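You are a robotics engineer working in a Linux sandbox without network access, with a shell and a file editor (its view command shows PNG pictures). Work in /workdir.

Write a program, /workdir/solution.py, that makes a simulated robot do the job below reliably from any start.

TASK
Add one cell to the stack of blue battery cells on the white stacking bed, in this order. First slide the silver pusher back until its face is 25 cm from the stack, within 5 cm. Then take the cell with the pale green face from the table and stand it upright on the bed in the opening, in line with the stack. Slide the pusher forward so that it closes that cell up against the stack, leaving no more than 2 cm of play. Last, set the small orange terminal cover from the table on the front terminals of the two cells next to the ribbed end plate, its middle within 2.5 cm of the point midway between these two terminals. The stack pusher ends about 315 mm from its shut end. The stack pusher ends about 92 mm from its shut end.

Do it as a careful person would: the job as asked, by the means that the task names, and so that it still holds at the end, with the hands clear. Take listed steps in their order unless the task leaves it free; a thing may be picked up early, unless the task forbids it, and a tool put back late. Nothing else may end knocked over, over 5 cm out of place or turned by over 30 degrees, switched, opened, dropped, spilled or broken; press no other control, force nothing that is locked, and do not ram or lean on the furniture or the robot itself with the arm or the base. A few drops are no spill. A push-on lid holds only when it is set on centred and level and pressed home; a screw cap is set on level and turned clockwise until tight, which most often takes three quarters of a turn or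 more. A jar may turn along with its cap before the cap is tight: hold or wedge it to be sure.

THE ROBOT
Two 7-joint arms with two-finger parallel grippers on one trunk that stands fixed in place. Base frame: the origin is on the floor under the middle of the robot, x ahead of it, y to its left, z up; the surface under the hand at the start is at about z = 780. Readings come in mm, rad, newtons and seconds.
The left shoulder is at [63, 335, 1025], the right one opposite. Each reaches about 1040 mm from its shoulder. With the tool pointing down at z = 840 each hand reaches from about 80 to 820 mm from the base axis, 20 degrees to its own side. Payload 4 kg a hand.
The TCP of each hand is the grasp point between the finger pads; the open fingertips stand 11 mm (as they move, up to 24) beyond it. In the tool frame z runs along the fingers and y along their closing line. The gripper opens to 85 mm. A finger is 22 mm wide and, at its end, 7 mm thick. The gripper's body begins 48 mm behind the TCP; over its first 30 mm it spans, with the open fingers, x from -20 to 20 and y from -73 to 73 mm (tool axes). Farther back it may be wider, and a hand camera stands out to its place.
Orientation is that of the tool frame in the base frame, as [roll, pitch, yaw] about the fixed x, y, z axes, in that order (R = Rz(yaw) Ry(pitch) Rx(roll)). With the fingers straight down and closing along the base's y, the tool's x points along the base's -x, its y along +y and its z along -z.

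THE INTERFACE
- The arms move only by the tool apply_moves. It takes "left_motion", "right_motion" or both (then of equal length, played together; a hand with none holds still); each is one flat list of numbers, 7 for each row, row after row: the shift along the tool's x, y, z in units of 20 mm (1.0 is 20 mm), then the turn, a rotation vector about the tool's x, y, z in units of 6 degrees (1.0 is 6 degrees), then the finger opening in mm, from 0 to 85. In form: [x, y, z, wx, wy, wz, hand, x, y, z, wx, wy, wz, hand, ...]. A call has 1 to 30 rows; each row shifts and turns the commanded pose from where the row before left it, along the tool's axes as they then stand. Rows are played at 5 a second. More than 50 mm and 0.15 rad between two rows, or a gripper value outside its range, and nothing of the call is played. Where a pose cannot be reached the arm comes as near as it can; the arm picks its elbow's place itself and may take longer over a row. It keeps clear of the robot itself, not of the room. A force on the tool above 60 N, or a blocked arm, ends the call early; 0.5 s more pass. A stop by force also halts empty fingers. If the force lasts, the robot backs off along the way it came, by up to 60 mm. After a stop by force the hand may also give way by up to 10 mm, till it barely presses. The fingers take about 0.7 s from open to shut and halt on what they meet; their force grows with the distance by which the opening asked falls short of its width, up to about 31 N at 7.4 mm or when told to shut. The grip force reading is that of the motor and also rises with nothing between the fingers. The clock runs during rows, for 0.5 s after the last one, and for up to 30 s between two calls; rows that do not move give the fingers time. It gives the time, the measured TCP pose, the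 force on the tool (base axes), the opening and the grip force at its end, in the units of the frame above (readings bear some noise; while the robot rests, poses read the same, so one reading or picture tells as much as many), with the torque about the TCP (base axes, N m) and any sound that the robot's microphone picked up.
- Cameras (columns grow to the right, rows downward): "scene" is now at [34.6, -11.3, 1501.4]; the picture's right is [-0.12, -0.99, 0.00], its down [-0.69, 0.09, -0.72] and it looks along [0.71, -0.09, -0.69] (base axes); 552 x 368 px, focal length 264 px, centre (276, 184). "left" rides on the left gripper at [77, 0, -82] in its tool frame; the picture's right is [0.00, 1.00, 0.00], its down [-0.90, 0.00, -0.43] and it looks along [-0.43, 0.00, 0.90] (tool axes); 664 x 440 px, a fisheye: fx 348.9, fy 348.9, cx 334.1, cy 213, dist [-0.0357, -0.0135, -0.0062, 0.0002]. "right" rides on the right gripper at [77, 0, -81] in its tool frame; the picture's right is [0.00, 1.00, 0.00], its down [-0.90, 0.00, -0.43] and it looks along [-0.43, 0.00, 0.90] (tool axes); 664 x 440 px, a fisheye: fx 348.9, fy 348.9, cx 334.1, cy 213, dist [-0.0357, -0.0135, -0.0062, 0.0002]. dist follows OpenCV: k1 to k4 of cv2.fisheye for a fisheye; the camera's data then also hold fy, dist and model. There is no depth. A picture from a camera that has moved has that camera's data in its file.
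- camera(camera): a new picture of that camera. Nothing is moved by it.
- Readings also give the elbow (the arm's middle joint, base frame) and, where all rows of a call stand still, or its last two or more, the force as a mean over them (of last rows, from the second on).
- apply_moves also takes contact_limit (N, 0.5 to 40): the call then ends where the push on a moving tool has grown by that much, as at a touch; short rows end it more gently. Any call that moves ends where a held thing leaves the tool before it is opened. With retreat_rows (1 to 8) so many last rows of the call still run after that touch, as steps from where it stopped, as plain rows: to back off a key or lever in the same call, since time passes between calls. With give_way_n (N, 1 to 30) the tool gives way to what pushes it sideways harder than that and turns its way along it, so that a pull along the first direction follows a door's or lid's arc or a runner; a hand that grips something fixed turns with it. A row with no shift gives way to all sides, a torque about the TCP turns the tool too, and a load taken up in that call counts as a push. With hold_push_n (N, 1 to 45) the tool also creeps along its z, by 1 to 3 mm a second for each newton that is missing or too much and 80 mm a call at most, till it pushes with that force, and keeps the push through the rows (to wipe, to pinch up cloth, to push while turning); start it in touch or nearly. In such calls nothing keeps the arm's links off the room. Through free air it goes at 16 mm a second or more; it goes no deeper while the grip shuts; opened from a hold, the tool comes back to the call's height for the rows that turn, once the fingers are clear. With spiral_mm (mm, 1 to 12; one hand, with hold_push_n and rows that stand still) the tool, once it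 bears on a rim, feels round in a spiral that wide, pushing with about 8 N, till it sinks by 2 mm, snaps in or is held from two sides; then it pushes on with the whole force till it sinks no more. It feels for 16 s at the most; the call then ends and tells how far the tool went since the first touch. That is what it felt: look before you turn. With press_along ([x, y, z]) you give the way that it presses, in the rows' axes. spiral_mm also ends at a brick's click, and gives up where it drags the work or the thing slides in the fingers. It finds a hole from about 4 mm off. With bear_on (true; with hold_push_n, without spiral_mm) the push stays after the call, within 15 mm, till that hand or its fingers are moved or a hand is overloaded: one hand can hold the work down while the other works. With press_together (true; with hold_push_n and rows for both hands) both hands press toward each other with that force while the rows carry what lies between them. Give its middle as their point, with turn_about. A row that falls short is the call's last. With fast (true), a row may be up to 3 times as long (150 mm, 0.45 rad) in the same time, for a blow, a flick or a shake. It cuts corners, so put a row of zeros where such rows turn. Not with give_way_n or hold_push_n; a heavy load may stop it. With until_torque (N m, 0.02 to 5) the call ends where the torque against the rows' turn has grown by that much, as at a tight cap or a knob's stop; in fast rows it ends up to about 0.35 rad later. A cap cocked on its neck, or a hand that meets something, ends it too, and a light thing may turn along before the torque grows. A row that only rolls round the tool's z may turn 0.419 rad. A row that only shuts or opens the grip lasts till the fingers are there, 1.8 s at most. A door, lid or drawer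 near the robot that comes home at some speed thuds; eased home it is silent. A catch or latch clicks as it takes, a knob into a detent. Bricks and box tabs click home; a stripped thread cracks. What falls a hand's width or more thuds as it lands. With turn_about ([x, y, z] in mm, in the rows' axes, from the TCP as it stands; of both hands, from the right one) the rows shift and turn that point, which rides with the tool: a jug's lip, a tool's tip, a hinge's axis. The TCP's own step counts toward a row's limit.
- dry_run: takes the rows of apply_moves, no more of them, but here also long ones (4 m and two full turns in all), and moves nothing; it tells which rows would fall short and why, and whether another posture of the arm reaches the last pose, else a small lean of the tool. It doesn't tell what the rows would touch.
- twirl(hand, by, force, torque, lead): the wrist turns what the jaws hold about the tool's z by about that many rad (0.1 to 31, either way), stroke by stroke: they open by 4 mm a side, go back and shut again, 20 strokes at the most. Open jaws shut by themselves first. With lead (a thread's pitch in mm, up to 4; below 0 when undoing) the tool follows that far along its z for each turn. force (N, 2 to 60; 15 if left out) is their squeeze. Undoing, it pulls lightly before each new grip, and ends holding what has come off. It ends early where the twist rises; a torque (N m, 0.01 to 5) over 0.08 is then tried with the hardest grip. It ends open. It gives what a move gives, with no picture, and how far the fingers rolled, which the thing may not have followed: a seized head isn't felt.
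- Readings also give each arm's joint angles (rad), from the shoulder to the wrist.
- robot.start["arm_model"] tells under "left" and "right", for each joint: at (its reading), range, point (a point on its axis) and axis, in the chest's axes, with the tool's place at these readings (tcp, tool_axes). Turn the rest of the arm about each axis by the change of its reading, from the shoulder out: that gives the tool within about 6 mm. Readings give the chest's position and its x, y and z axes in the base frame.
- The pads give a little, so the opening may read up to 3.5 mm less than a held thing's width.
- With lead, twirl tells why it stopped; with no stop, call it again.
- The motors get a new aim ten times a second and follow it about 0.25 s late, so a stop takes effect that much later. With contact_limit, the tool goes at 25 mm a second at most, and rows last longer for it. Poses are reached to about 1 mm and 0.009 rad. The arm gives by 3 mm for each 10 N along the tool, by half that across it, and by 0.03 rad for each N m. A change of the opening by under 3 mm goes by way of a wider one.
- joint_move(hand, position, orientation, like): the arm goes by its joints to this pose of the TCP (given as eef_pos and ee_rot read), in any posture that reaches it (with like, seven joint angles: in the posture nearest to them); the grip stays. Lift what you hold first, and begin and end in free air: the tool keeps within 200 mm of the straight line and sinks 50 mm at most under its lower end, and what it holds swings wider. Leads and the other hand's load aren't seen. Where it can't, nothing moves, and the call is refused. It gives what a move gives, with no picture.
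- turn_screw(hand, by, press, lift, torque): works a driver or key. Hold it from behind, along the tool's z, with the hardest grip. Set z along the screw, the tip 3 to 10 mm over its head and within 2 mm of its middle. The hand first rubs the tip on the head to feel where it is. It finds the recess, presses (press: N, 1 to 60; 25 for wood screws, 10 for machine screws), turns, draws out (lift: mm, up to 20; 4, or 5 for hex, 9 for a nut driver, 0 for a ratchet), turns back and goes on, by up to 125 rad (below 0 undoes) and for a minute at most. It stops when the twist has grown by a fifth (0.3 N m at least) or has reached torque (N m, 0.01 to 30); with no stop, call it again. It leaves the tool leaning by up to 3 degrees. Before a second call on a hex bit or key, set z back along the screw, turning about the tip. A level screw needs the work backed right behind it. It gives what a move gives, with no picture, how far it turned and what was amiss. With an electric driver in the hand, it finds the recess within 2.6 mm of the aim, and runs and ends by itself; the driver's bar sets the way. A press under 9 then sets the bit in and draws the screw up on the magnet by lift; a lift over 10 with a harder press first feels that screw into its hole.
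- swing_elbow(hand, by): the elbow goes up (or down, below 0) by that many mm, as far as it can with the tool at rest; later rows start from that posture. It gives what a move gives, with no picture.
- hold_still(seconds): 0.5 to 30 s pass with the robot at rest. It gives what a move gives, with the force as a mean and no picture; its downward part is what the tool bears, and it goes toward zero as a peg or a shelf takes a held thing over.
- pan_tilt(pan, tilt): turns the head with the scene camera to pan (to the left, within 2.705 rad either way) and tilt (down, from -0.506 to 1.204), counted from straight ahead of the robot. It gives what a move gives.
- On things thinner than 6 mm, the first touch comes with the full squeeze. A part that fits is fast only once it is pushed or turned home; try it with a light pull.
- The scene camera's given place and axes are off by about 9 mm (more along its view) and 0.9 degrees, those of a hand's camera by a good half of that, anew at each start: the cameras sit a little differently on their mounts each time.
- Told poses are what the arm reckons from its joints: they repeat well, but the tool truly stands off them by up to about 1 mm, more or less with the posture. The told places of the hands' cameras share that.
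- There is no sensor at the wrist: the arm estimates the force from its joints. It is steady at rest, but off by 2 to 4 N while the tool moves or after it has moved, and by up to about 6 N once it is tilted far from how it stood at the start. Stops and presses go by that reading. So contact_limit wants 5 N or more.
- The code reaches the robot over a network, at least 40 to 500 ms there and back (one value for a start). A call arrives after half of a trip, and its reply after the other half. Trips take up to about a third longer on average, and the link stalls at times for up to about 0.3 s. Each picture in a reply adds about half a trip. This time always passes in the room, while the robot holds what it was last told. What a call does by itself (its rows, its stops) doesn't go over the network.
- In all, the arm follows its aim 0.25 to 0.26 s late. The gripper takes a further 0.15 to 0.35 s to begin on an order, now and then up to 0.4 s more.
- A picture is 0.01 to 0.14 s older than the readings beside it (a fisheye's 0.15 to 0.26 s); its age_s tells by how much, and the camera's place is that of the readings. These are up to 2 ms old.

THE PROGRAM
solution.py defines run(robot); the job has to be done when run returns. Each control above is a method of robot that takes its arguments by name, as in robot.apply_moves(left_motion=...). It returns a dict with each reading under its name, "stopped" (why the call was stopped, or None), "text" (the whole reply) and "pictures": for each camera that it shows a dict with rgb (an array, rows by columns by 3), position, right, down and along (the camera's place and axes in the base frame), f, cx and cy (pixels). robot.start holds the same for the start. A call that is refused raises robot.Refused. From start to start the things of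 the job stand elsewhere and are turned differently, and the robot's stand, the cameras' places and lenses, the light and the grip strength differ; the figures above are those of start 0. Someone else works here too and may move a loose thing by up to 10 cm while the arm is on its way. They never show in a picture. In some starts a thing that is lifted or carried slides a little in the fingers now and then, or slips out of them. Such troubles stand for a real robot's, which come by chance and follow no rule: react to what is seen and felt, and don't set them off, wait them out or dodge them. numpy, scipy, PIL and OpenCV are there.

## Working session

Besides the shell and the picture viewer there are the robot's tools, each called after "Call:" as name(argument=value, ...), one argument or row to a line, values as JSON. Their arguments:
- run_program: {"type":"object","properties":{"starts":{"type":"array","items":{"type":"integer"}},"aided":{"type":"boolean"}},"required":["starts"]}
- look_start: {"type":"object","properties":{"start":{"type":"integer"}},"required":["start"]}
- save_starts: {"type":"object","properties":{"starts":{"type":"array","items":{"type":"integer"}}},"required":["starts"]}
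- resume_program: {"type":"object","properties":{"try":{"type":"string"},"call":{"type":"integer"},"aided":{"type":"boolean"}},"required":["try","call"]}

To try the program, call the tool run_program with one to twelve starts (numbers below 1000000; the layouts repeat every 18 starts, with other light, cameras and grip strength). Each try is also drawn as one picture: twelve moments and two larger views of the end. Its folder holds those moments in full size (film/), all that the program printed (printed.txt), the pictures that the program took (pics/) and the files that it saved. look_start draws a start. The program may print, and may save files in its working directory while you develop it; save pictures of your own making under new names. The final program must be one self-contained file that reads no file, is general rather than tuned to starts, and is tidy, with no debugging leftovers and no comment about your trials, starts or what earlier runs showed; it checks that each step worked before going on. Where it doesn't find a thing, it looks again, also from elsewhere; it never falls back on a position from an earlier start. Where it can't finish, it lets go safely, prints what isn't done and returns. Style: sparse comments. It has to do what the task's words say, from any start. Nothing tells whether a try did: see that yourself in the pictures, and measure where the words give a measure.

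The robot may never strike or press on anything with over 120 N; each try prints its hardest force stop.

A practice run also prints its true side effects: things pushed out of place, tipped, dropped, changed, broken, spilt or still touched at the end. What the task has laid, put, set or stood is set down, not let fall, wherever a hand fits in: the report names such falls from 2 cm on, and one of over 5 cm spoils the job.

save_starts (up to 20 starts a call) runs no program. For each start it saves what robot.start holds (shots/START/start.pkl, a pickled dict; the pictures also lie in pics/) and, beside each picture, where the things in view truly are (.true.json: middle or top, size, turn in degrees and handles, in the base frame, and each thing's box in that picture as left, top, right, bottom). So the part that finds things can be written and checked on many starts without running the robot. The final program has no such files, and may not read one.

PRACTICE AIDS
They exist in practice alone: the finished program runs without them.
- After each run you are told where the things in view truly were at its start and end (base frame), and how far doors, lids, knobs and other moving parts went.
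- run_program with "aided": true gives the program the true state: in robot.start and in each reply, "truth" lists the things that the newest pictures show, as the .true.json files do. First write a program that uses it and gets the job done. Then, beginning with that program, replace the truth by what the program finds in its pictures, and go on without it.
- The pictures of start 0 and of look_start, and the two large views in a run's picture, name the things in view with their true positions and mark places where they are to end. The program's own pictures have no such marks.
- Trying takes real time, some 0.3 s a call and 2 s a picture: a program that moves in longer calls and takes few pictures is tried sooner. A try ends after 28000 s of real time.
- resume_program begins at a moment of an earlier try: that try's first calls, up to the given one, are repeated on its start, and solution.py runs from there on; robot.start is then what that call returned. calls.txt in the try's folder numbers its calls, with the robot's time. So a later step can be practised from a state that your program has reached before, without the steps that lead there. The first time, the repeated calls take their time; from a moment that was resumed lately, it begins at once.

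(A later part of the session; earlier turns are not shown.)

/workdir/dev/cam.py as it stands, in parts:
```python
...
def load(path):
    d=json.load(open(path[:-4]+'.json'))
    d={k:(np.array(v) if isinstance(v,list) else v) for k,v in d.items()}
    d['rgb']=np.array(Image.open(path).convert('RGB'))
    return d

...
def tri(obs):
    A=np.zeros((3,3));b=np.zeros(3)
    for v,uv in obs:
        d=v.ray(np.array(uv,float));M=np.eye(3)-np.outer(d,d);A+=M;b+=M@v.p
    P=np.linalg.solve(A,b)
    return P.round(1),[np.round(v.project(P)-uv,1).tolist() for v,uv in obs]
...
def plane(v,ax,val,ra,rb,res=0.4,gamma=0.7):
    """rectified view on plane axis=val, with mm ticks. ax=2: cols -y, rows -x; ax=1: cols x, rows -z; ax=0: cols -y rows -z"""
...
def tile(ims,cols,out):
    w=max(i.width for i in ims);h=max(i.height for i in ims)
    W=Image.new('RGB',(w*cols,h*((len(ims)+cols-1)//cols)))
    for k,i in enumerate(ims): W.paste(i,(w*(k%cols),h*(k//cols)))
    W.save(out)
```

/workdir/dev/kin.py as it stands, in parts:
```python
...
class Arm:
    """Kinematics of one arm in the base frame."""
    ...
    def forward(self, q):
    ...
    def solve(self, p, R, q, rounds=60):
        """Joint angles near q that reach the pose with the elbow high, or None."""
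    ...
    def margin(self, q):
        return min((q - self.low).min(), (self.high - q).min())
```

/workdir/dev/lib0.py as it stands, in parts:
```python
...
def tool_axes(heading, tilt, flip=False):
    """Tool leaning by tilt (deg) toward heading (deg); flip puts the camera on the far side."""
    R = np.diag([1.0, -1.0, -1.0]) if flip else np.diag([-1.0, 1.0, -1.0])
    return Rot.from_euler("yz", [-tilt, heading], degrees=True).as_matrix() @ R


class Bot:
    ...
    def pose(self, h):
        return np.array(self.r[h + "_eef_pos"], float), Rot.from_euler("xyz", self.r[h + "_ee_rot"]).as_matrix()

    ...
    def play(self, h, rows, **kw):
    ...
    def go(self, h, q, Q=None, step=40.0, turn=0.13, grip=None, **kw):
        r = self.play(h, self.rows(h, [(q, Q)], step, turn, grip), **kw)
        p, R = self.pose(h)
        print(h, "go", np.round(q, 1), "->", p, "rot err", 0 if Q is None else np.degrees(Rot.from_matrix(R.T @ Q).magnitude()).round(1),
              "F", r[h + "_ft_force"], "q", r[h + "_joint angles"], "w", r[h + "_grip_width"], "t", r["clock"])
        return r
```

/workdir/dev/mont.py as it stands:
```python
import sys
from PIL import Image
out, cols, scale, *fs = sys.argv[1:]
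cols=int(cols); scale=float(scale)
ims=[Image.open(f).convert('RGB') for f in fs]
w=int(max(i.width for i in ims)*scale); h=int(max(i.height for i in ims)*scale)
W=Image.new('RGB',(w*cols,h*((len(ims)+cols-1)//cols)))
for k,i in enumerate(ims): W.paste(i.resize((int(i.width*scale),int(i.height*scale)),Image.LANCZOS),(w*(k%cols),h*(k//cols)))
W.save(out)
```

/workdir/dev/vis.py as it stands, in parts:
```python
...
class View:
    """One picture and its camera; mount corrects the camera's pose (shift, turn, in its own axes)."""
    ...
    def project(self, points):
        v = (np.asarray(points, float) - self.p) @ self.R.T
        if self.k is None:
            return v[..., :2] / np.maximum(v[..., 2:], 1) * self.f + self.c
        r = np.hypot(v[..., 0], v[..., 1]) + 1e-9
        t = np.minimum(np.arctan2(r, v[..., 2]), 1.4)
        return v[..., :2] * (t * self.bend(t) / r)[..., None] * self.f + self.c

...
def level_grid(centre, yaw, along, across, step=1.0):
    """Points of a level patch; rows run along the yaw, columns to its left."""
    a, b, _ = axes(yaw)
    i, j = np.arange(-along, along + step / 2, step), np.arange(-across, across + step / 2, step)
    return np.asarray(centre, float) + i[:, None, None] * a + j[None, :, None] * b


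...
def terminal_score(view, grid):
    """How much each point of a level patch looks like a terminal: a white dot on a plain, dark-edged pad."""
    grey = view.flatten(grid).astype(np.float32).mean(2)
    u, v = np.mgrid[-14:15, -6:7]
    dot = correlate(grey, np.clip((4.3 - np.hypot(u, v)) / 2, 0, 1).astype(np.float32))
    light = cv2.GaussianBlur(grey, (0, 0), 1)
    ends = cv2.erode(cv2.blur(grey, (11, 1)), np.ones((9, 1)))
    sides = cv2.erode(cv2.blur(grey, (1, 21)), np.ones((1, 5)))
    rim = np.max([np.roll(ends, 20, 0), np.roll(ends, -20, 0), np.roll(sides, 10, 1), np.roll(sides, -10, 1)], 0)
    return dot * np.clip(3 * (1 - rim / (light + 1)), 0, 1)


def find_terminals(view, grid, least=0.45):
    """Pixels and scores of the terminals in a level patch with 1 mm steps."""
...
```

```bash
cd /workdir/dev; sed -i 's|np.clip(3 \* (1 - rim / (light + 1)), 0, 1)|np.clip(8 * (1 - rim / (light + 1)), 0, 1)|' vis.py; cat > t5.py <<'E'
from cam import load,tile,plane
from vis import *
np.set_printoptions(precision=2,suppress=True,linewidth=200)
P='../runs/003_start0/pics/'
names='006_right 008_right 011_right 013_right 015_right 018_right 020_right 023_right 029_left 032_left 034_left'.split()
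pics={n:load(P+n+'.png') for n in names}
g=level_grid([900,-150,970],0,220,250)
T=np.array([[x,y,970 if y>-230 else 974] for x in (775,1025) for y in (-126,-153,-180,-207,-235)],float)
M={}
for h in('right','left'):
    obs=[]
    for n in names:
        if h not in n: continue
        v=View(pics[n]);f=find_terminals(v,g,0.8)
        print(n,' '.join('(%.0f %.0f %.2f)'%(p[0],p[1],s) for p,s in sorted(f,key=lambda x:-x[1])[:13]))
        for row in (775,1025):
            r=sorted([p for p,s in f if abs(p[0]-row)<18 and -275<p[1]<-100],key=lambda p:-p[1])
            for p in r:
                k=int(round((r[0][1]-p[1])/28.5))
                if r[0][1]>-146 and k<5: obs.append((n,(row==1025)*5+k,v.project(p)))
    def res(x):
        Vs={n:View(pics[n],x[:6]*[1,1,1,.01,.01,.01]) for n in names}
        X=x[6:].reshape(-1,3)
        return np.r_[np.concatenate([(Vs[n].project(X[k])-uv)/0.7 for n,k,uv in obs]),x[:3]/3,x[3:6]/0.6,(X-T).ravel()/50]
    r=least_squares(res,np.r_[np.zeros(6),T.ravel()],loss='soft_l1')
    C=np.linalg.inv(r.jac.T@r.jac)
    print(h,r.x[:6],np.sqrt(np.diag(C))[:9],'rms px',0.7*np.sqrt(np.mean(r.fun[:2*len(obs)]**2)));print(r.x[6:].reshape(-1,3).T)
    M[h]=r.x[:6]*[1,1,1,.01,.01,.01]
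np.save('mount0.npy',np.array([M['left'],M['right']]))
V={n:View(pics[n],M[n[4:]]) for n in names}
tile([plane(V['023_right'],0,765,(130,-140),(1000,860),0.35,0.5),plane(V['034_left'],2,950,(130,-40),(840,720),0.3,0.5),plane(V['006_right'],2,950,(130,-40),(840,720),0.3,0.5),plane(V['015_right'],2,950,(130,-40),(840,720),0.3,0.5),plane(V['018_right'],1,10,(720,900),(1000,860),0.3,0.5),plane(V['020_right'],1,10,(720,900),(1000,860),0.3,0.5)],2,'../pics/a.png')
E
python3 t5.py
```

```text
006_right (776 -234 0.92) (878 -318 0.84)
008_right (1028 -204 0.98) (1028 -148 0.97) (1029 -176 0.96) (1028 -120 0.95) (1032 -234 0.95) (769 -236 0.90)
011_right (1028 -237 0.97) (1024 -207 0.96) (1025 -179 0.96) (1024 -151 0.96) (1023 -122 0.94)
013_right (1022 -126 0.98) (1023 -182 0.97) (1023 -154 0.96) (1023 -210 0.96) (1027 -243 0.95) (985 20 0.81)
015_right (1025 -126 0.98) (769 -247 0.97) (769 -214 0.96) (1025 -154 0.96) (1026 -182 0.96) (1025 -209 0.95) (1031 -242 0.94) (978 21 0.81)
018_right (1036 -132 0.93) (1037 -161 0.92)
020_right 
023_right (778 -158 0.88) (778 -129 0.87) (779 -187 0.85) (779 -215 0.84)
right [-5.47 -4.82 10.19 -2.02 -1.5  -0.1 ] [ 2.61  3.18  2.47  0.6   0.64  0.22 44.14 20.43 13.15] rms px 0.3363229712323119
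[[ 778.49  778.85  779.01  778.81  775.   1027.54 1028.03 1028.46 1027.2  1027.2 ]
 [-122.32 -149.59 -177.08 -204.77 -235.   -121.4  -148.38 -175.07 -201.28 -228.31]
 [ 976.3   976.49  976.78  976.8   974.    976.1   976.32  976.56  977.38  981.96]]
029_left (778 -141 0.94) (778 -170 0.88) (779 -199 0.86) (1039 -143 0.85)
032_left (778 -166 0.97) (778 -137 0.96) (778 -223 0.96) (779 -194 0.94)
034_left (1032 -223 0.97) (1033 -166 0.97) (771 -163 0.97) (771 -134 0.96) (1033 -195 0.96) (1037 -258 0.96) (1032 -137 0.96) (771 -219 0.96) (771 -253 0.95) (771 -191 0.95)
left [-1.1  -1.28  3.6  -0.36  0.12 -0.19] [2.27 1.9  3.46 0.48 0.41 0.47 1.05 3.66 5.35] rms px 0.05670088580284639
[[ 775.31  775.5   775.79  774.93  774.67 1024.17 1026.8  1026.79 1025.84 1025.95]
 [-122.52 -148.87 -175.19 -201.78 -236.99 -126.99 -156.65 -183.58 -210.92 -238.47]
 [ 978.33  978.65  978.95  978.92  976.85  977.89  975.67  976.06  975.93  980.05]]
```

View /workdir/pics/a.png

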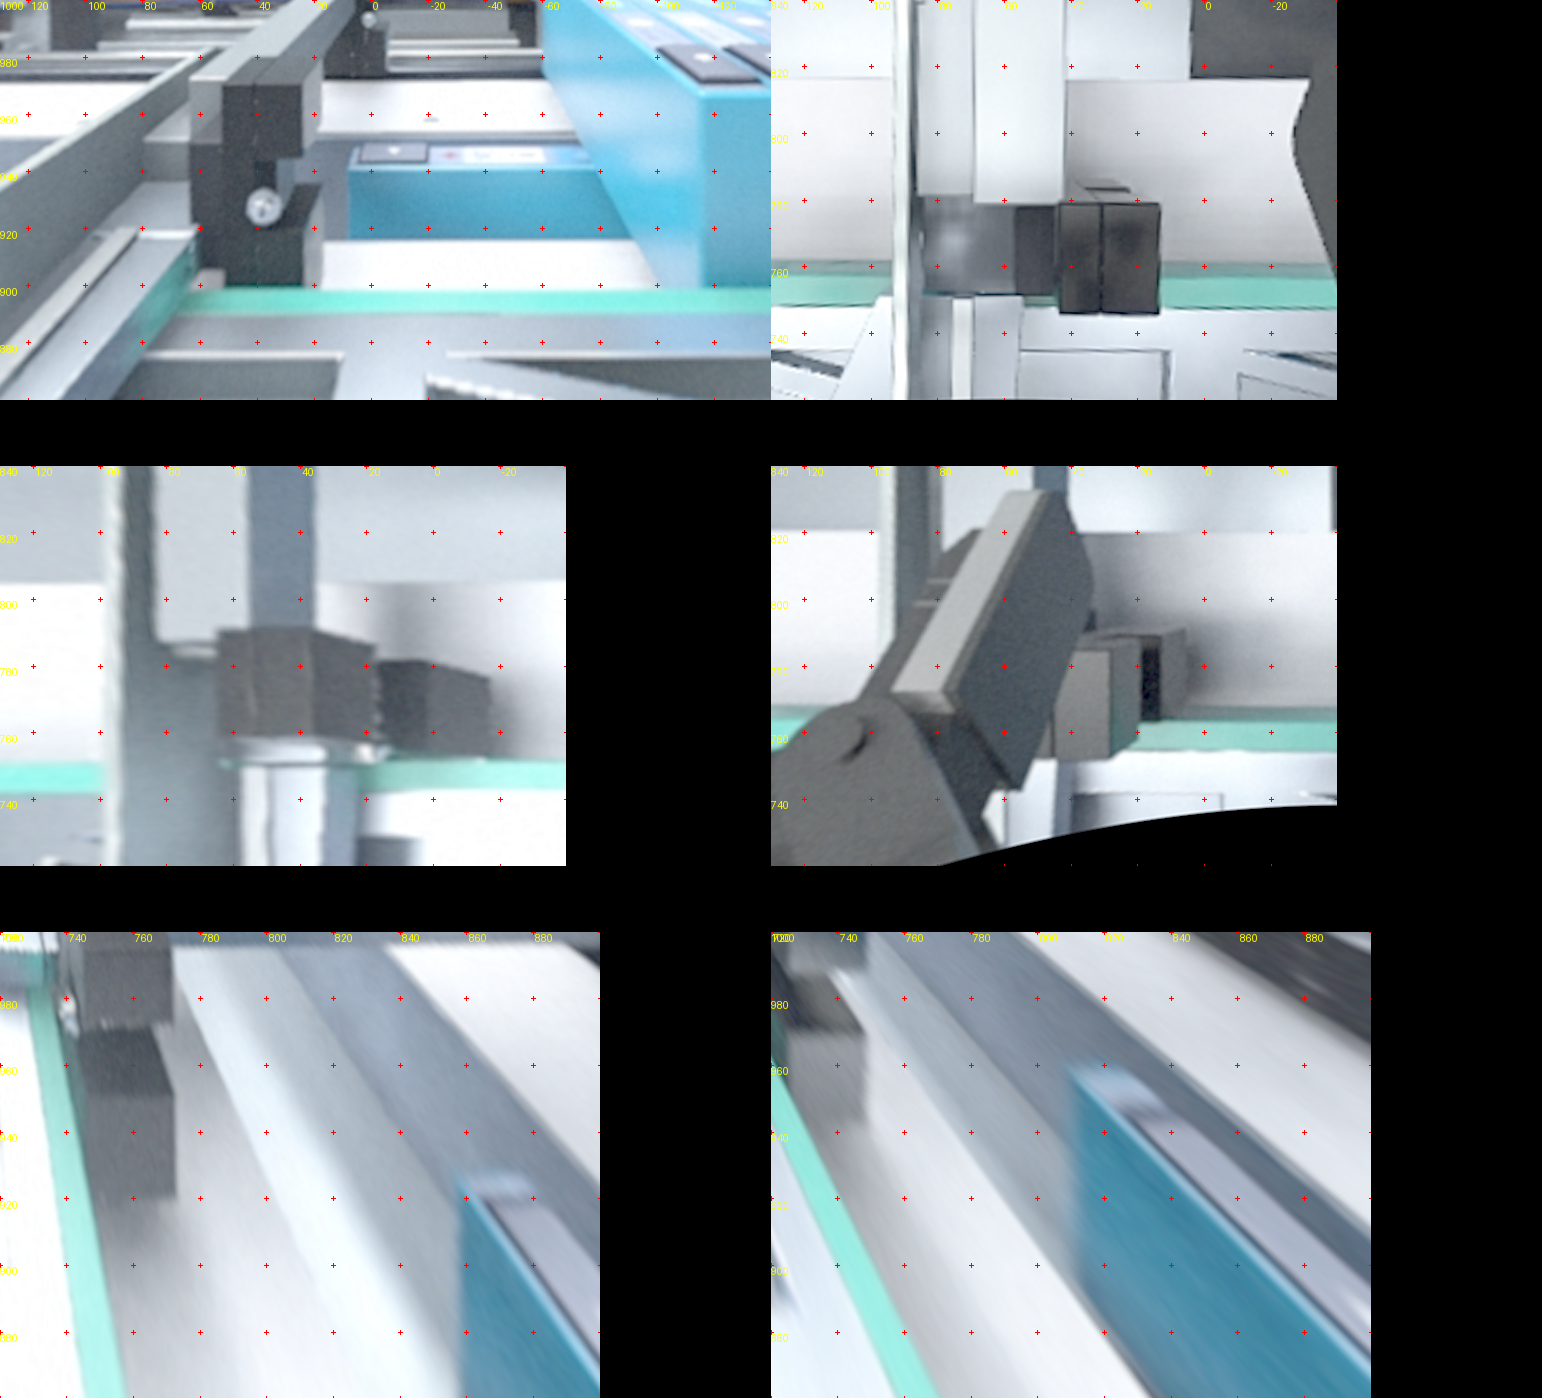

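```bash
cd /workdir/dev; cat > e3.py <<'E'

def posture(a, p, R):
    out=[]
    for q7 in(-2,0,2):
      for q5,q6 in ((0,1.2),(1.5,1),(-1.5,1)):
        q=a.solve(np.array(p,float),R,[0.4,0.6,0,1.2,q5,q6,q7])
        if q is not None: out.append((min(a.margin(q),0.35)+a.forward(q)[2][3][2]/1000-0.05*abs(q[4]),q))
    return max(out,key=lambda o:o[0])[1] if out else None

def run(robot):
    b = Bot(robot)
    A={h:Arm(robot.start,h) for h in('left','right')}
    T={t['name']:t for t in robot.start['truth']}
    def jump(h,p,R):
        q=posture(A[h],p,R)
        b.r=robot.joint_move(hand=h,position=[float(v) for v in p],orientation=[float(v) for v in Rot.from_matrix(R).as_euler('xyz')],like=[float(v) for v in q])
        print(h,p,b.r[h+'_eef_pos'],np.round(q,2),b.r[h+'_joint angles'],b.r['clock'],b.r['stopped'])
    def grip(h,w):
        r=b.play(h,[[0]*6+[w]]*3); print('grip',r[h+'_grip_width'],r[h+'_grasp_force'],r[h+'_ft_force'],r[h+'_wrist_torque'],r[h+'_eef_pos'])
    def look(c):
        r=robot.camera(camera=c)
        print('   truth',[(t['name'][:9],t.get('centre'),t.get('now'),t.get('yaw'),t.get('tilt')) for t in r['truth'] if t['name'][:5] in('green','stack','termi') and 'bed' not in t['name']])
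    H=np.array(T['stack pusher']['handles'][0]); C=np.array(T['green-faced battery cell']['centre']); yaw=T['green-faced battery cell']['yaw']
    S=np.array(T['first two front terminals']['top'])
    up=np.array([0,0,1.])
    jump('right',[400,-350,1150],tool_axes(0,20,True))
    R=tool_axes(0,30,True)
    jump('left',H+[-10,0,100],R)
    G=H+[-10,0,8]
    b.go('left',G,R,grip=50,step=20)
    look('left')
    grip('left',0)
    for k in range(3):
        b.go('left',G+[0,145*(k+1)/3,0],R,step=10)
    look('left')
    grip('left',50)
    b.go('left',G+[0,145,120],R)
    # cell
    hd=(yaw+180+90)%180-90-0
    tilt=55
    d=np.array([np.cos(np.radians(hd)),np.sin(np.radians(hd)),0])
    R=tool_axes(hd,tilt,True)
    G2=C+[0,0,47.5-6]-8*d
    jump('left',G2+150*up,R)
    grip('left',85)
    look('left')
    b.go('left',G2+40*up,R)
    b.go('left',G2,R,step=10,contact_limit=10)
    look('left');look('scene')
    grip('left',0)
    look('left')
    b.go('left',G2+20*up,R,step=10)
    grip('left',0)
    look('left')
    b.go('left',G2+210*up,R,step=25)
    look('left')
    R=tool_axes(0,tilt,True)
    P=np.array([S[0]+124+3-8,S[1]+108+110,874+95-6])
    b.go('left',[560,P[1],1080],R,step=25,turn=0.08)
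    look('left');look('scene')
    b.go('left',[720,P[1],1040],R,step=25)
    b.go('left',P+50*up,R,step=25)
    look('left')
    b.go('left',P+10*up,R,step=10)
    b.go('left',P-10*up,R,step=3,contact_limit=10)
    grip('left',0)
    look('left')
    grip('left',60)
    look('left')
    b.go('left',P+[-60,0,70],R,step=15)
    look('left')
    R=tool_axes(0,30,True)
    b.go('left',G+[0,145,120],R)
    b.go('left',G+[0,145,0],R,grip=50,step=20)
    grip('left',0)
    for y in (100,50,0,-50):
        b.go('left',G+[0,y,0],R,step=10)
    look('left')
    for y in range(-60,-125,-4):
        r=b.go('left',G+[0,y,0],R,step=2)
        if r['left_ft_force'][1]>25: break
    look('left');look('scene')
    grip('left',50)
    b.go('left',b.pose('left')[0]+120*up,R)
E
cat lib0.py kin.py e3.py > ../solution.py
```

```text
(no output)
```

Call:
run_program(
  starts=[0],
  aided=true,
)

```text
start 0: the program ran to its end; ended at 113 s after 68 calls; force stops 0; side effects: none; picture: runs/004_start0/film.png
truly, at the start (base frame, mm): stack pusher middle [738.0, 81.0, 899.0], slid to -80.0 (shut 90.0, open -500.0); green-faced battery cell middle [414.0, 89.0, 827.0], turned 109.0 degrees; stacking bed middle [891.0, 307.0, 872.0], turned -90.0 degrees; terminal cover middle [431.0, -199.0, 786.0], turned 94.0 degrees; first two front terminals top [776.0, -221.0, 973.0], turned -90.0 degrees; bolt middle [452.0, -350.0, 789.0], turned -90.0 degrees
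truly, at the end (base frame, mm): stack pusher middle [738.0, -24.0, 899.0], slid to 24.9 (shut 90.0, open -500.0); green-faced battery cell middle [898.0, -101.0, 935.0], turned 180.0 degrees; stacking bed middle [891.0, 307.0, 872.0], turned -90.0 degrees; terminal cover middle [431.0, -199.0, 786.0], turned 94.0 degrees; first two front terminals top [777.0, -221.0, 973.0], turned -90.0 degrees; battery cell middle [900.0, -128.0, 922.0], turned 180.0 degrees; battery cell middle [901.0, -154.0, 922.0], turned 180.0 degrees; battery cell middle [901.0, -181.0, 922.0], turned 180.0 degrees; battery cell middle [900.0, -207.0, 922.0], turned 0.0 degrees; hold-down clamp middle [900.0, -283.0, 1026.0], slid to -0.0 (shut 0.0, open 10.0); battery cell middle [901.0, -235.0, 926.0], turned 0.0 degrees; battery cell middle [900.0, -124.0, 831.0], turned -90.0 degrees; ribbed end plate middle [901.0, -264.0, 914.0], turned -90.0 degrees; bolt middle [452.0, -350.0, 789.0], turned -90.0 degrees; pusher back button middle [510.0, -580.0, 832.0], slid to -0.0 (shut 0.0, open 5.0); stack press button middle [510.0, -635.0, 832.0], slid to -0.0 (shut 0.0, open 5.0)
truly, parts that move: stack pusher slides from 90 (shut) to -500 (open) mm: -80 at the start, -225 to 24.9 on the way, 24.9 at the end; pusher back button slides from 0 (shut) to 5 (open) mm: -0 at the start, -0 to -0 on the way, -0 at the end; stack press button slides from 0 (shut) to 5 (open) mm: -0 at the start, -0 to -0 on the way, -0 at the end; hold-down clamp slides from 0 (shut) to 10 (open) mm: -0 at the start, -0 to -0 on the way, -0 at the end
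4.8 t 94.0
left go [670.   5. 960.] -> [669.8   4.9 959.5] rot err 0.1 F [-15.4, 18.9, -5.1] q [0.183, 0.888, -0.953, 1.246, -1.923, -1.143, 1.874] w 4.8 t 95.2
left go [670.   1. 960.] -> [6.697e+02 2.000e-01 9.597e+02] rot err 0.1 F [-15.3, 17.2, -7.2] q [0.192, 0.894, -0.953, 1.236, -1.923, -1.147, 1.876] w 4.8 t 96.1
left go [670.  -3. 960.] -> [669.6  -2.8 959.6] rot err 0.1 F [-15.0, 16.3, -8.2] q [0.199, 0.895, -0.951, 1.227, -1.923, -1.15, 1.876] w 4.8 t 97.0
left go [670.  -7. 960.] -> [669.8  -7.  959.8] rot err 0.2 F [-16.5, 17.1, -6.7] q [0.209, 0.901, -0.949, 1.215, -1.925, -1.157, 1.88] w 4.8 t 98.2
left go [670. -11. 960.] -> [669.9 -11.1 959.5] rot err 0.4 F [-16.6, 18.2, -8.6] q [0.215, 0.904, -0.949, 1.211, -1.923, -1.154, 1.876] w 4.8 t 99.4
left go [670. -15. 960.] -> [669.9 -14.9 959.8] rot err 0.2 F [-14.7, 16.9, -8.0] q [0.227, 0.908, -0.946, 1.199, -1.922, -1.161, 1.876] w 4.8 t 100.3
left go [670. -19. 960.] -> [669.9 -15.2 959.7] rot err 0.4 F [-17.7, 21.8, -6.8] q [0.239, 0.909, -0.939, 1.19, -1.918, -1.173, 1.873] w 4.8 t 101.5
left go [670. -23. 960.] -> [669.9 -16.7 959.8] rot err 0.9 F [-17.4, 24.8, -8.3] q [0.246, 0.916, -0.942, 1.173, -1.92, -1.189, 1.88] w 5.2 t 102.8
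stopped stopped in row 6 (left hand): the arm was blocked (hand on something outside); the commanded pose is now the measured one
left go [670. -27. 960.] -> [669.9 -16.7 959.9] rot err 0.8 F [-2.6, 2.0, -0.7] q [0.244, 0.913, -0.937, 1.176, -1.925, -1.183, 1.881] w 4.8 t 105.1
left go [670. -31. 960.] -> [670.  -16.9 959.9] rot err 1.3 F [-12.9, 23.4, 2.3] q [0.255, 0.916, -0.932, 1.166, -1.923, -1.194, 1.881] w 5.2 t 107.2
left go [670. -35. 960.] -> [670.1 -17.2 959.8] rot err 2.2 F [-10.6, 30.8, 4.7] q [0.267, 0.927, -0.935, 1.145, -1.918, -1.222, 1.888] w 5.2 t 109.8
   truth [('stack pus', [738.0, -24.0, 899.0], 24.7, None, None), ('green-fac', [898.0, -101.0, 935.0], None, -180.0, 6), ('terminal ', [431.0, -199.0, 786.0], None, 94.0, 0), ('stack pre', [510.0, -635.0, 832.0], -0.0, None, None)]
   truth [('stack pus', [738.0, -24.0, 899.0], 24.7, None, None), ('green-fac', [898.0, -101.0, 935.0], None, -180.0, 6), ('terminal ', [431.0, -199.0, 786.0], None, 94.0, 0), ('stack pre', [510.0, -635.0, 832.0], -0.0, None, None)]
grip 52.0 5.4 [-0.7, 13.8, -1.2] [-0.33, 0.05, -0.19] [673.8, -40.1, 956.3]
left go [ 673.8  -40.1 1076.3] -> [ 668.4  -48.9 1079.2] rot err 1.2 F [-1.0, 0.9, -1.0] q [0.356, 0.859, -0.99, 0.843, -2.009, -1.405, 2.107] w 50.1 t 112.8
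```

```bash
cd /workdir; cut -c1-210 runs/004_start0/printed.txt | sed 's/q \[[^]]*\]//' | head -62; ls runs/004_start0/pics | grep png | tr '\n' ' '
```

```text
right [400, -350, 1150] [399.7, -350.2, 1149.9] [ 0.23 -0.2   0.24  1.76  0.05  1.23  0.01] [0.202, -0.202, 0.222, 1.758, 0.038, 1.232, 0.021] 8.3 None
left [ 670.   89. 1052.] [669.7, 89.3, 1051.9] [ 0.56  0.52  0.14  1.28  0.21  0.88 -0.56] [0.565, 0.52, 0.138, 1.274, 0.204, 0.894, -0.553] 18.1 None
left go [670.  89. 960.] -> [670.9  88.4 959.5] rot err 0.4 F [-1.5, 1.2, -0.6]  w 50.4 t 19.7
   truth [('stack pus', [738.0, 81.0, 899.0], -80.0, None, None), ('green-fac', [414.0, 89.0, 827.0], None, 109.0, 0), ('terminal ', [431.0, -199.0, 786.0], None, 94.0, 0), ('stack pre', [510.0, -635.0, 832.0],
grip 4.8 29.8 [-0.9, 1.4, -1.3] [-0.04, -0.04, -0.2] [670.6, 88.5, 960.4]
left go [670.  137.3 960. ] -> [670.7 127.2 960.2] rot err 0.9 F [2.8, -12.4, 1.0]  w 5.2 t 23.1
left go [670.  185.7 960. ] -> [670.8 185.  960.3] rot err 0.3 F [3.8, -10.9, 0.3]  w 4.8 t 24.8
left go [670. 234. 960.] -> [670.7 233.4 960.5] rot err 0.3 F [8.0, -13.3, -0.3]  w 4.8 t 26.4
   truth [('stack pus', [738.0, 226.0, 899.0], -225.0, None, None), ('green-fac', [414.0, 89.0, 827.0], None, 109.0, 0), ('terminal ', [431.0, -199.0, 786.0], None, 94.0, 0), ('stack pre', [510.0, -635.0, 832.0
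grip 50.4 0.1 [-0.9, -0.2, -0.1] [0.03, -0.04, 0.06] [670.7, 233.5, 960.5]
left go [ 670.  234. 1080.] -> [ 667.4  243.2 1079.7] rot err 1.4 F [-2.5, 1.9, -1.5]  w 50.4 t 30.0
left [ 411.39545476   96.5641486  1018.5       ] [411.5, 97.1, 1018.0] [-0.76  0.27 -0.87  2.27 -1.26  0.7   2.21] [-0.726, 0.26, -0.827, 2.269, -1.262, 0.714, 2.208] 38.0 None
grip 85.2 0.0 [-1.9, -0.5, 0.1] [0.06, -0.04, 0.3] [411.5, 97.1, 1018.0]
   truth [('stack pus', [738.0, 226.0, 899.0], -225.0, None, None), ('green-fac', [414.0, 89.0, 827.0], None, 109.0, 0), ('terminal ', [431.0, -199.0, 786.0], None, 94.0, 0), ('stack pre', [510.0, -635.0, 832.0
left go [411.4  96.6 908.5] -> [412.   95.4 908.5] rot err 0.4 F [-2.8, 0.5, 2.1]  w 85.2 t 41.2
stopped stopped in row 5 (left hand): the force on the tool changed by as much as was asked; the commanded pose now lies on the row's line, as far along as the tool got
left go [411.4  96.6 868.5] -> [411.   97.2 870.4] rot err 0.4 F [-0.9, 0.0, 1.5]  w 85.2 t 43.7
   truth [('stack pus', [738.0, 226.0, 899.0], -225.0, None, None), ('green-fac', [414.0, 89.0, 827.0], None, 109.0, 0), ('terminal ', [431.0, -199.0, 786.0], None, 94.0, 0), ('stack pre', [510.0, -635.0, 832.0
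   truth [('stack pus', [738.0, 226.0, 899.0], -225.0, None, None), ('green-fac', [414.0, 89.0, 827.0], None, 109.0, 0), ('terminal ', [431.0, -199.0, 786.0], None, 94.0, 0), ('stack pre', [510.0, -635.0, 832.0
grip 26.4 30.9 [-2.0, 2.5, 0.8] [-0.14, -0.1, 0.56] [410.8, 97.2, 870.3]
   truth [('stack pus', [738.0, 226.0, 899.0], -225.0, None, None), ('green-fac', [414.0, 89.0, 827.0], None, 109.0, 0), ('terminal ', [431.0, -199.0, 786.0], None, 94.0, 0), ('stack pre', [510.0, -635.0, 832.0
left go [411.4  96.6 888.5] -> [411.3  96.9 887.4] rot err 0.3 F [-1.8, 0.2, -14.5]  w 26.4 t 47.5
grip 26.4 30.4 [-1.7, -0.7, -17.0] [0.05, -0.12, 0.29] [411.8, 96.8, 887.7]
   truth [('stack pus', [738.0, 226.0, 899.0], -225.0, None, None), ('green-fac', [415.0, 88.0, 845.0], None, 109.0, 0), ('terminal ', [431.0, -199.0, 786.0], None, 94.0, 0), ('stack pre', [510.0, -635.0, 832.0
left go [ 411.4   96.6 1078.5] -> [ 410.8   96.1 1079.7] rot err 0.2 F [-2.4, -0.2, -14.9]  w 26.4 t 51.8
   truth [('stack pus', [738.0, 226.0, 899.0], -225.0, None, None), ('green-fac', [414.0, 87.0, 1037.0], None, 109.0, 1), ('terminal ', [431.0, -199.0, 786.0], None, 94.0, 0), ('stack pre', [510.0, -635.0, 832.
left go [ 560.   -3. 1080.] -> [ 559.7   -2.8 1080.1] rot err 0.6 F [-0.9, 1.5, -15.2]  w 26.4 t 59.9
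   truth [('stack pus', [738.0, 226.0, 899.0], -225.0, None, None), ('green-fac', [570.0, -3.0, 1037.0], None, 180.0, 1), ('terminal ', [431.0, -199.0, 786.0], None, 94.0, 0), ('stack pre', [510.0, -635.0, 832.
   truth [('stack pus', [738.0, 226.0, 899.0], -225.0, None, None), ('green-fac', [570.0, -3.0, 1037.0], None, 180.0, 1), ('terminal ', [431.0, -199.0, 786.0], None, 94.0, 0), ('stack pre', [510.0, -635.0, 832.
left go [ 720.   -3. 1040.] -> [ 720.5   -2.9 1041.3] rot err 0.2 F [-2.5, 1.0, -16.3]  w 26.4 t 62.8
stopped stopped in row 8 (left hand): the arm was blocked; the commanded pose is now the measured one
left go [ 895.   -3. 1013.] -> [ 8.906e+02 -4.000e-01  9.817e+02] rot err 4.4 F [-1.6, -0.3, -5.0]  w 26.4 t 65.5
   truth [('stack pus', [738.0, 226.0, 899.0], -225.0, None, None), ('green-fac', [895.0, 0.0, 936.0], None, 180.0, 6), ('terminal ', [431.0, -199.0, 786.0], None, 94.0, 0), ('stack pre', [510.0, -635.0, 832.0]
left go [895.  -3. 973.] -> [890.6  -1.6 982.6] rot err 3.9 F [1.4, -0.1, 4.0]  w 26.4 t 66.5
stopped stopped in row 2 (left hand): the force on the tool changed by as much as was asked; the commanded pose now lies on the row's line, as far along as the tool got
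left go [895.  -3. 953.] -> [890.3  -1.9 983.7] rot err 3.2 F [-2.0, -1.0, -5.8]  w 26.4 t 67.4
grip 26.4 30.9 [-1.6, -0.5, -5.1] [-0.01, -0.01, 0.37] [890.6, -1.5, 983.7]
   truth [('stack pus', [738.0, 226.0, 899.0], -225.0, None, None), ('green-fac', [895.0, -1.0, 936.0], None, 180.0, 6), ('terminal ', [431.0, -199.0, 786.0], None, 94.0, 0), ('stack pre', [510.0, -635.0, 832.0
grip 60.5 0.1 [-0.8, 0.6, 5.2] [-0.16, 0.38, 0.05] [890.2, -1.2, 983.3]
   truth [('stack pus', [738.0, 226.0, 899.0], -225.0, None, None), ('green-fac', [895.0, -1.0, 936.0], None, -180.0, 6), ('terminal ', [431.0, -199.0, 786.0], None, 94.0, 0), ('stack pre', [510.0, -635.0, 832.
left go [ 835.   -3. 1033.] -> [ 836.    -3.4 1027.5] rot err 0.2 F [-2.3, 1.5, 0.4]  w 60.5 t 73.6
   truth [('stack pus', [738.0, 226.0, 899.0], -225.0, None, None), ('green-fac', [895.0, -1.0, 936.0], None, -180.0, 6), ('terminal ', [431.0, -199.0, 786.0], None, 94.0, 0), ('stack pre', [510.0, -635.0, 832.
left go [ 670.  234. 1080.] -> [ 669.3  233.5 1080.6] rot err 0.5 F [-0.1, -0.1, -0.7]  w 60.5 t 75.8
left go [670. 234. 960.] -> [669.7 234.4 959.4] rot err 0.4 F [-0.8, 2.7, 0.4]  w 50.4 t 77.9
grip 4.8 29.1 [-0.8, -0.5, -0.2] [-0.35, -0.27, -0.07] [669.5, 232.9, 959.5]
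left go [670. 189. 960.] -> [669.5 202.  959.6] rot err 0.9 F [-6.1, 14.4, 1.4]  w 5.2 t 81.4
left go [670. 139. 960.] -> [669.7 139.5 959.6] rot err 0.7 F [-7.5, 13.0, 0.1]  w 4.8 t 83.4
left go [670.  89. 960.] -> [669.5  89.3 959.7] rot err 0.2 F [-7.1, 14.3, -0.5]  w 4.8 t 85.1
left go [670.  39. 960.] -> [669.5  41.  959.7] rot err 0.4 F [-9.3, 17.0, -2.5]  w 4.8 t 86.9
   truth [('stack pus', [738.0, 34.0, 899.0], -32.9, None, None), ('green-fac', [895.0, -43.0, 936.0], None, -180.0, 6), ('terminal ', [431.0, -199.0, 786.0], None, 94.0, 0), ('stack pre', [510.0, -635.0, 832.0
left go [670.  29. 960.] -> [669.4  28.5 959.6] rot err 0.1 F [-9.9, 15.8, -2.9]  w 4.8 t 88.9
left go [670.  25. 960.] -> [669.6  24.7 959.5] rot err 0.4 F [-11.7, 17.1, -3.1]  w 4.8 t 90.0
left go [670.  21. 960.] -> [669.5  20.7 959.6] rot err 0.1 F [-12.3, 17.7, -3.7]  w 4.8 t 90.9
left go [670.  17. 960.] -> [669.6  17.6 959.7] rot err 0.1 F [-11.9, 17.3, -4.5]  w 4.8 t 91.9
left go [670.  13. 960.] -> [669.6  12.7 959.6] rot err 0.2 F [-13.2, 17.0, -5.5]  w 4.8 t 93.0
left go [670.   9. 960.] -> [669.6   9.1 959.8] rot err 0.4 F [-14.0, 16.8, -6.0]  w 4.8 t 94.0
left go [670.   5. 960.] -> [669.8   4.9 959.5] rot err 0.1 F [-15.4, 18.9, -5.1]  w 4.8 t 95.2
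left go [670.   1. 960.] -> [6.697e+02 2.000e-01 9.597e+02] rot err 0.1 F [-15.3, 17.2, -7.2]  w 4.8 t 96.1
left go [670.  -3. 960.] -> [669.6  -2.8 959.6] rot err 0.1 F [-15.0, 16.3, -8.2]  w 4.8 t 97.0
left go [670.  -7. 960.] -> [669.8  -7.  959.8] rot err 0.2 F [-16.5, 17.1, -6.7]  w 4.8 t 98.2
left go [670. -11. 960.] -> [669.9 -11.1 959.5] rot err 0.4 F [-16.6, 18.2, -8.6]  w 4.8 t 99.4
left go [670. -15. 960.] -> [669.9 -14.9 959.8] rot err 0.2 F [-14.7, 16.9, -8.0]  w 4.8 t 100.3
000_left.png 000_right.png 000_scene.png 006_left.png 012_left.png 019_left.png 023_left.png 024_scene.png 026_left.png 029_left.png 032_left.png 035_left.png 036_scene.png 040_left.png 044_left.png 047_left.png 049_left.png 059_left.png 081_left.png 082_scene.png 
```

```bash
cd /workdir; grep -n "go \[ *\(411\|560\|720\|895\)" runs/004_start0/printed.txt | sed 's/->.*q \[/q [/' ; P=runs/004_start0/pics; python3 dev/mont.py pics/a.png 3 0.95 $P/019_left.png $P/029_left.png $P/024_scene.png $P/040_left.png $P/049_left.png $P/081_left.png; cd dev; cat > t6.py <<'E'
from cam import load,tile,plane,tri
from vis import *
P='../runs/003_start0/pics/'
M=np.load('mount0.npy')
V={n:View(load(P+n+'.png'),M[1]) for n in '006_right 008_right 011_right 013_right 015_right 018_right 020_right 023_right'.split()}
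g=level_grid([900,0,878],90,60,60)
obs=[]
for n,v in V.items():
    f=find_terminals(v,g,0.8);print(n,f)
    if f: obs.append((v,v.project(f[0][0])))
print(tri(obs))
E
python3 t6.py
```

```text
15:left go [411.4  96.6 908.5] q [-0.513, 0.621, -0.658, 2.41, -1.806, 0.555, 2.998] w 85.2 t 41.2
17:left go [411.4  96.6 868.5] q [0.08, 0.644, 0.148, 2.449, -1.815, 1.031, 3.056] w 85.2 t 43.7
22:left go [411.4  96.6 888.5] q [0.084, 0.576, 0.147, 2.442, -1.768, 1.004, 2.965] w 26.4 t 47.5
25:left go [ 411.4   96.6 1078.5] q [0.11, 0.033, 0.141, 2.182, -1.199, 1.002, 2.009] w 26.4 t 51.8
27:left go [ 560.   -3. 1080.] q [0.258, 0.545, -1.005, 1.737, -1.602, -1.201, 1.295] w 26.4 t 59.9
30:left go [ 720.   -3. 1040.] q [0.223, 0.801, -0.88, 1.408, -1.456, -1.051, 1.492] w 26.4 t 62.8
32:left go [ 895.   -3. 1013.] q [0.302, 1.178, -0.874, 0.649, -1.613, -0.958, 2.093] w 26.4 t 65.5
34:left go [895.  -3. 973.] q [0.29, 1.171, -0.869, 0.675, -1.609, -0.934, 2.073] w 26.4 t 66.5
36:left go [895.  -3. 953.] q [0.288, 1.164, -0.86, 0.696, -1.597, -0.923, 2.051] w 26.4 t 67.4
006_right []
008_right []
011_right []
013_right []
015_right []
018_right []
020_right [(array([907.09314838,   8.82356533, 878.        ]), np.float32(0.8859296))]
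023_right [(array([919.81297144,   4.08548445, 878.        ]), np.float32(0.8026595))]
(array([893.9,   4.2, 890. ]), [[0.5, 2.1], [-2.1, -0.3]])
```

View /workdir/pics/a.png

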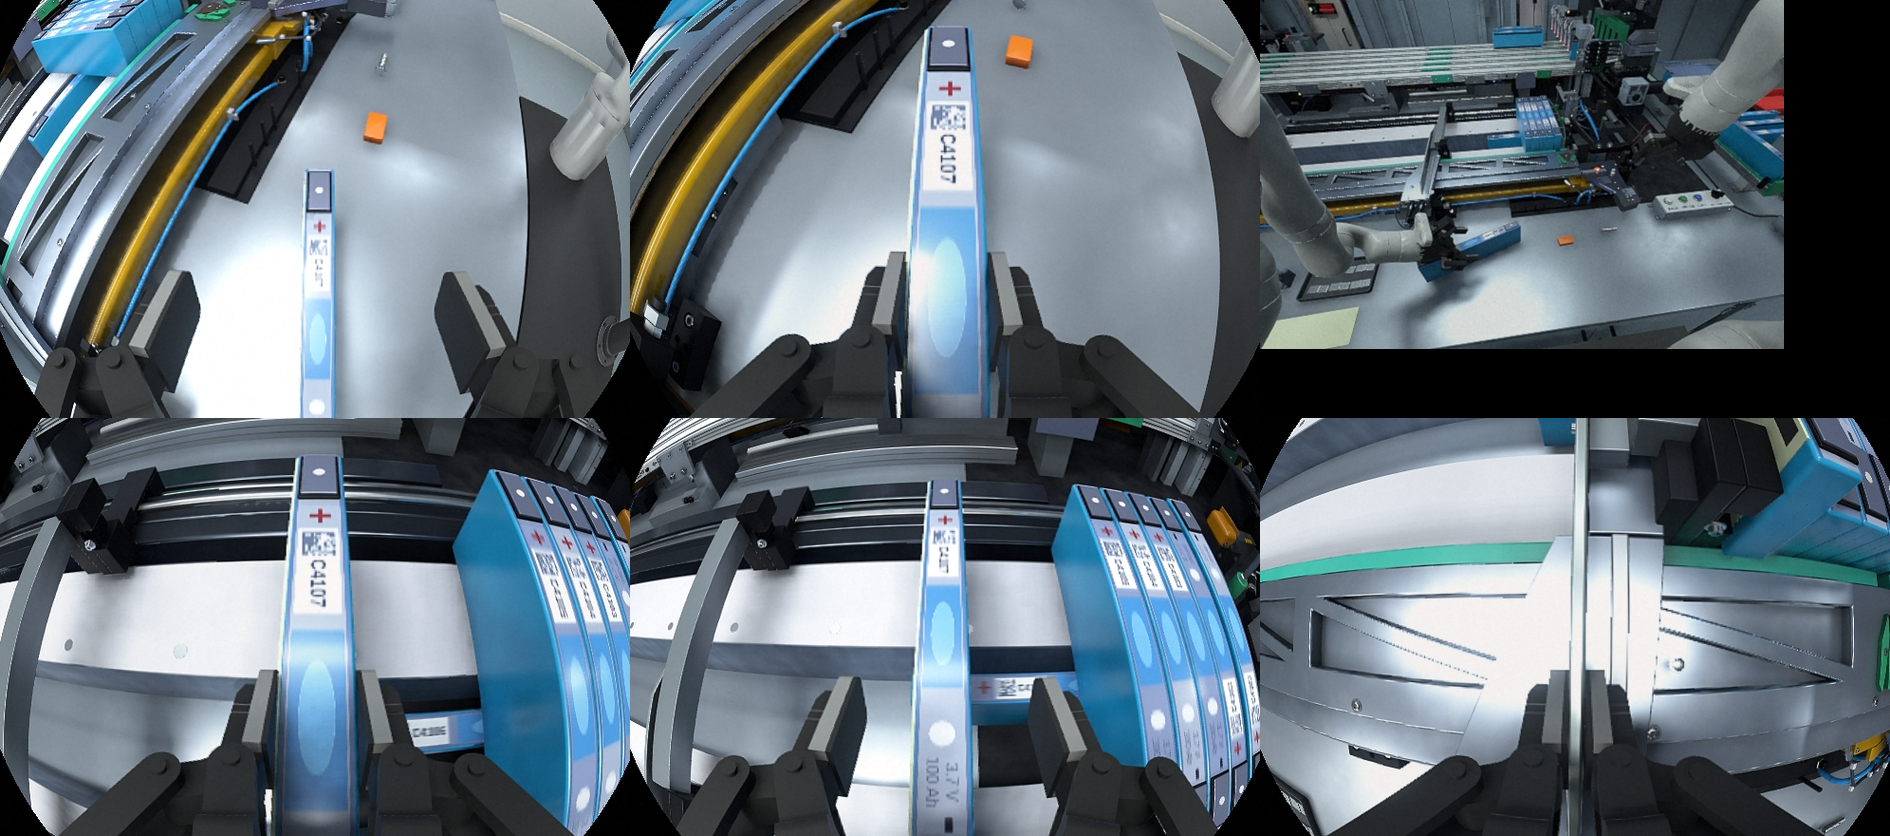

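```bash
cd /workdir; sed -n 20,34p runs/004_start0/calls.txt; cd dev; python3 - <<'E'
s=open('e3.py').read()
a=s.index("    H=np.array(")
s=s[:a]+'''    b.grip['left']=0
    R=tool_axes(0,55,True)
    print(b.pose('left'))
    for trial in range(2):
        for x in (700,780,820,850,870,885,900):
            r=b.go('left',[x,-3,1040],R,step=20)
            print('    ',r['left_wrist_torque'],r['left_elbow'])
            if r['stopped']: break
        b.go('left',[750,-3,1060],R,step=20)
        b.go('left',[620,-3,1080],R,step=20)
        if trial==0:
            b.go('left',[750,-3,1080],R,step=20)
            jump('left',[760,-3,1080],R)
            look('left')
'''
open('e4.py','w').write(s)
E
cat lib0.py kin.py e4.py > ../solution.py
```

```text
20 46.5 s camera
21 47.5 s apply_moves
22 48.6 s apply_moves
23 48.7 s camera
24 51.8 s apply_moves
25 51.9 s camera
26 59.9 s apply_moves
27 60.0 s camera
28 60.1 s camera
29 62.8 s apply_moves
30 65.5 s apply_moves
31 65.5 s camera
32 66.5 s apply_moves
33 67.4 s apply_moves
34 68.5 s apply_moves
```

Call:
resume_program(
  try="runs/004_start0",
  call=28,
  aided=true,
)

```text
start 0: the program crashed; ended at 72 s after 6 calls; force stops 0; side effects: belt cell padded is still touched; picture: runs/005_start0/film.png
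truly, at the start (base frame, mm): stack pusher middle [738.0, 81.0, 899.0], slid to -80.0 (shut 90.0, open -500.0); green-faced battery cell middle [414.0, 89.0, 827.0], turned 109.0 degrees; stacking bed middle [891.0, 307.0, 872.0], turned -90.0 degrees; terminal cover middle [431.0, -199.0, 786.0], turned 94.0 degrees; first two front terminals top [776.0, -221.0, 973.0], turned -90.0 degrees; bolt middle [452.0, -350.0, 789.0], turned -90.0 degrees
truly, at the end (base frame, mm): stack pusher middle [738.0, 226.0, 899.0], slid to -225.0 (shut 90.0, open -500.0); green-faced battery cell middle [760.0, -3.0, 1039.0], turned 180.0 degrees; stacking bed middle [891.0, 307.0, 872.0], turned -90.0 degrees; terminal cover middle [431.0, -199.0, 786.0], turned 94.0 degrees; first two front terminals top [776.0, -221.0, 973.0], turned -90.0 degrees; battery cell middle [900.0, -126.0, 922.0], turned 180.0 degrees; battery cell middle [900.0, -153.0, 922.0], turned 180.0 degrees; battery cell middle [901.0, -180.0, 922.0], turned 180.0 degrees; battery cell middle [900.0, -207.0, 922.0], turned 0.0 degrees; battery cell middle [900.0, -123.0, 831.0], turned -90.0 degrees; battery cell middle [901.0, -235.0, 926.0], turned 0.0 degrees; hold-down clamp middle [900.0, -283.0, 1026.0], slid to -0.0 (shut 0.0, open 10.0); ribbed end plate middle [901.0, -264.0, 914.0], turned -90.0 degrees; bolt middle [452.0, -350.0, 789.0], turned -90.0 degrees; pusher back button middle [510.0, -580.0, 832.0], slid to -0.0 (shut 0.0, open 5.0); stack press button middle [510.0, -635.0, 832.0], slid to -0.0 (shut 0.0, open 5.0)
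truly, parts that move: stack pusher slides from 90 (shut) to -500 (open) mm: -80 at the start, -225 to -80 on the way, -225 at the end; pusher back button slides from 0 (shut) to 5 (open) mm: -0 at the start, -0 to -0 on the way, -0 at the end; stack press button slides from 0 (shut) to 5 (open) mm: -0 at the start, -0 to -0 on the way, -0 at the end; hold-down clamp slides from 0 (shut) to 10 (open) mm: -0 at the start, -0 to -0 on the way, -0 at the end
(array([ 560.1,   -2.8, 1080.2]), array([[ 5.80864736e-01, -5.29638824e-03,  8.13982866e-01],
       [-2.32347134e-03, -9.99985546e-01, -4.84861449e-03],
       [ 8.13996781e-01,  9.25123317e-04, -5.80868647e-01]]))
left go [ 700   -3 1040] -> [ 700.2   -2.2 1040.7] rot err 0.3 F [-1.9, 1.2, -16.1] q [0.223, 0.773, -0.89, 1.471, -1.452, -1.068, 1.442] w 26.4 t 63.0
     [-0.15, -0.15, 0.0] [345.1, 272.9, 1329.0]
stopped stopped in row 4 (left hand): the arm was blocked; the commanded pose is now the measured one
left go [ 780   -3 1040] -> [779.4  -3.2 991.8] rot err 3.1 F [0.4, 1.4, -9.7] q [0.236, 0.948, -0.84, 1.213, -1.482, -0.99, 1.641] w 26.4 t 64.9
     [-0.14, 0.22, 0.05] [391.2, 258.2, 1274.1]
stopped stopped in row 4 (left hand): the arm was blocked; the commanded pose is now the measured one
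left go [ 750   -3 1060] -> [749.4  -2.7 993.9] rot err 5.8 F [-1.4, 0.1, -10.0] q [0.215, 0.925, -0.911, 1.267, -1.51, -1.059, 1.646] w 26.4 t 66.7
left go [ 620   -3 1080] -> [ 619.8   -2.8 1075.8] rot err 0.3 F [-2.3, 1.8, -15.8] q [0.223, 0.637, -0.986, 1.62, -1.538, -1.169, 1.386] w 26.4 t 69.0
left go [ 750   -3 1080] -> [ 750.2   -3.  1081.5] rot err 0.2 F [-2.4, 0.6, -16.2] q [0.215, 0.812, -0.913, 1.244, -1.536, -1.058, 1.684] w 26.4 t 71.7
Traceback (most recent call last):
  File "solution.py", line 136, in run
    jump('left',[760,-3,1080],R)
    ~~~~^^^^^^^^^^^^^^^^^^^^^^^^
  File "solution.py", line 117, in jump
    b.r=robot.joint_move(hand=h,position=[float(v) for v in p],orientation=[float(v) for v in Rot.from_matrix(R).as_euler('xyz')],like=[float(v) for v in q])
        ~~~~~~~~~~~~~~~~^^^^^^^^^^^^^^^^^^^^^^^^^^^^^^^^^^^^^^^^^^^^^^^^^^^^^^^^^^^^^^^^^^^^^^^^^^^^^^^^^^^^^^^^^^^^^^^^^^^^^^^^^^^^^^^^^^^^^^^^^^^^^^^^^^^^^
Refused: it found no way there; nothing moved
```

```bash
cd /workdir/dev; python3 - <<'E'
s=open('e3.py').read()
a=s.index("    H=np.array(")
s=s[:a]+'''    b.grip['left']=0
    R=tool_axes(0,55,True)
    for sw in (0,200,-250):
        b.go('left',[660,-3,1080],R,step=20)
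        if sw:
            b.r=robot.swing_elbow(hand='left',by=sw); print('swing',b.r['left_elbow'],b.r['left_joint angles'],b.r['stopped'])
        for x in range(720,900,15):
            r=b.go('left',[x,-3,1080],R,step=8)
            if r['stopped']: break
        print(r['text'])
        p=b.pose('left')[0]
        b.go('left',[640,-3,p[2]+15],R,step=20)
'''
open('e4.py','w').write(s)
E
cat lib0.py kin.py e4.py > ../solution.py
```

```text
(no output)
```

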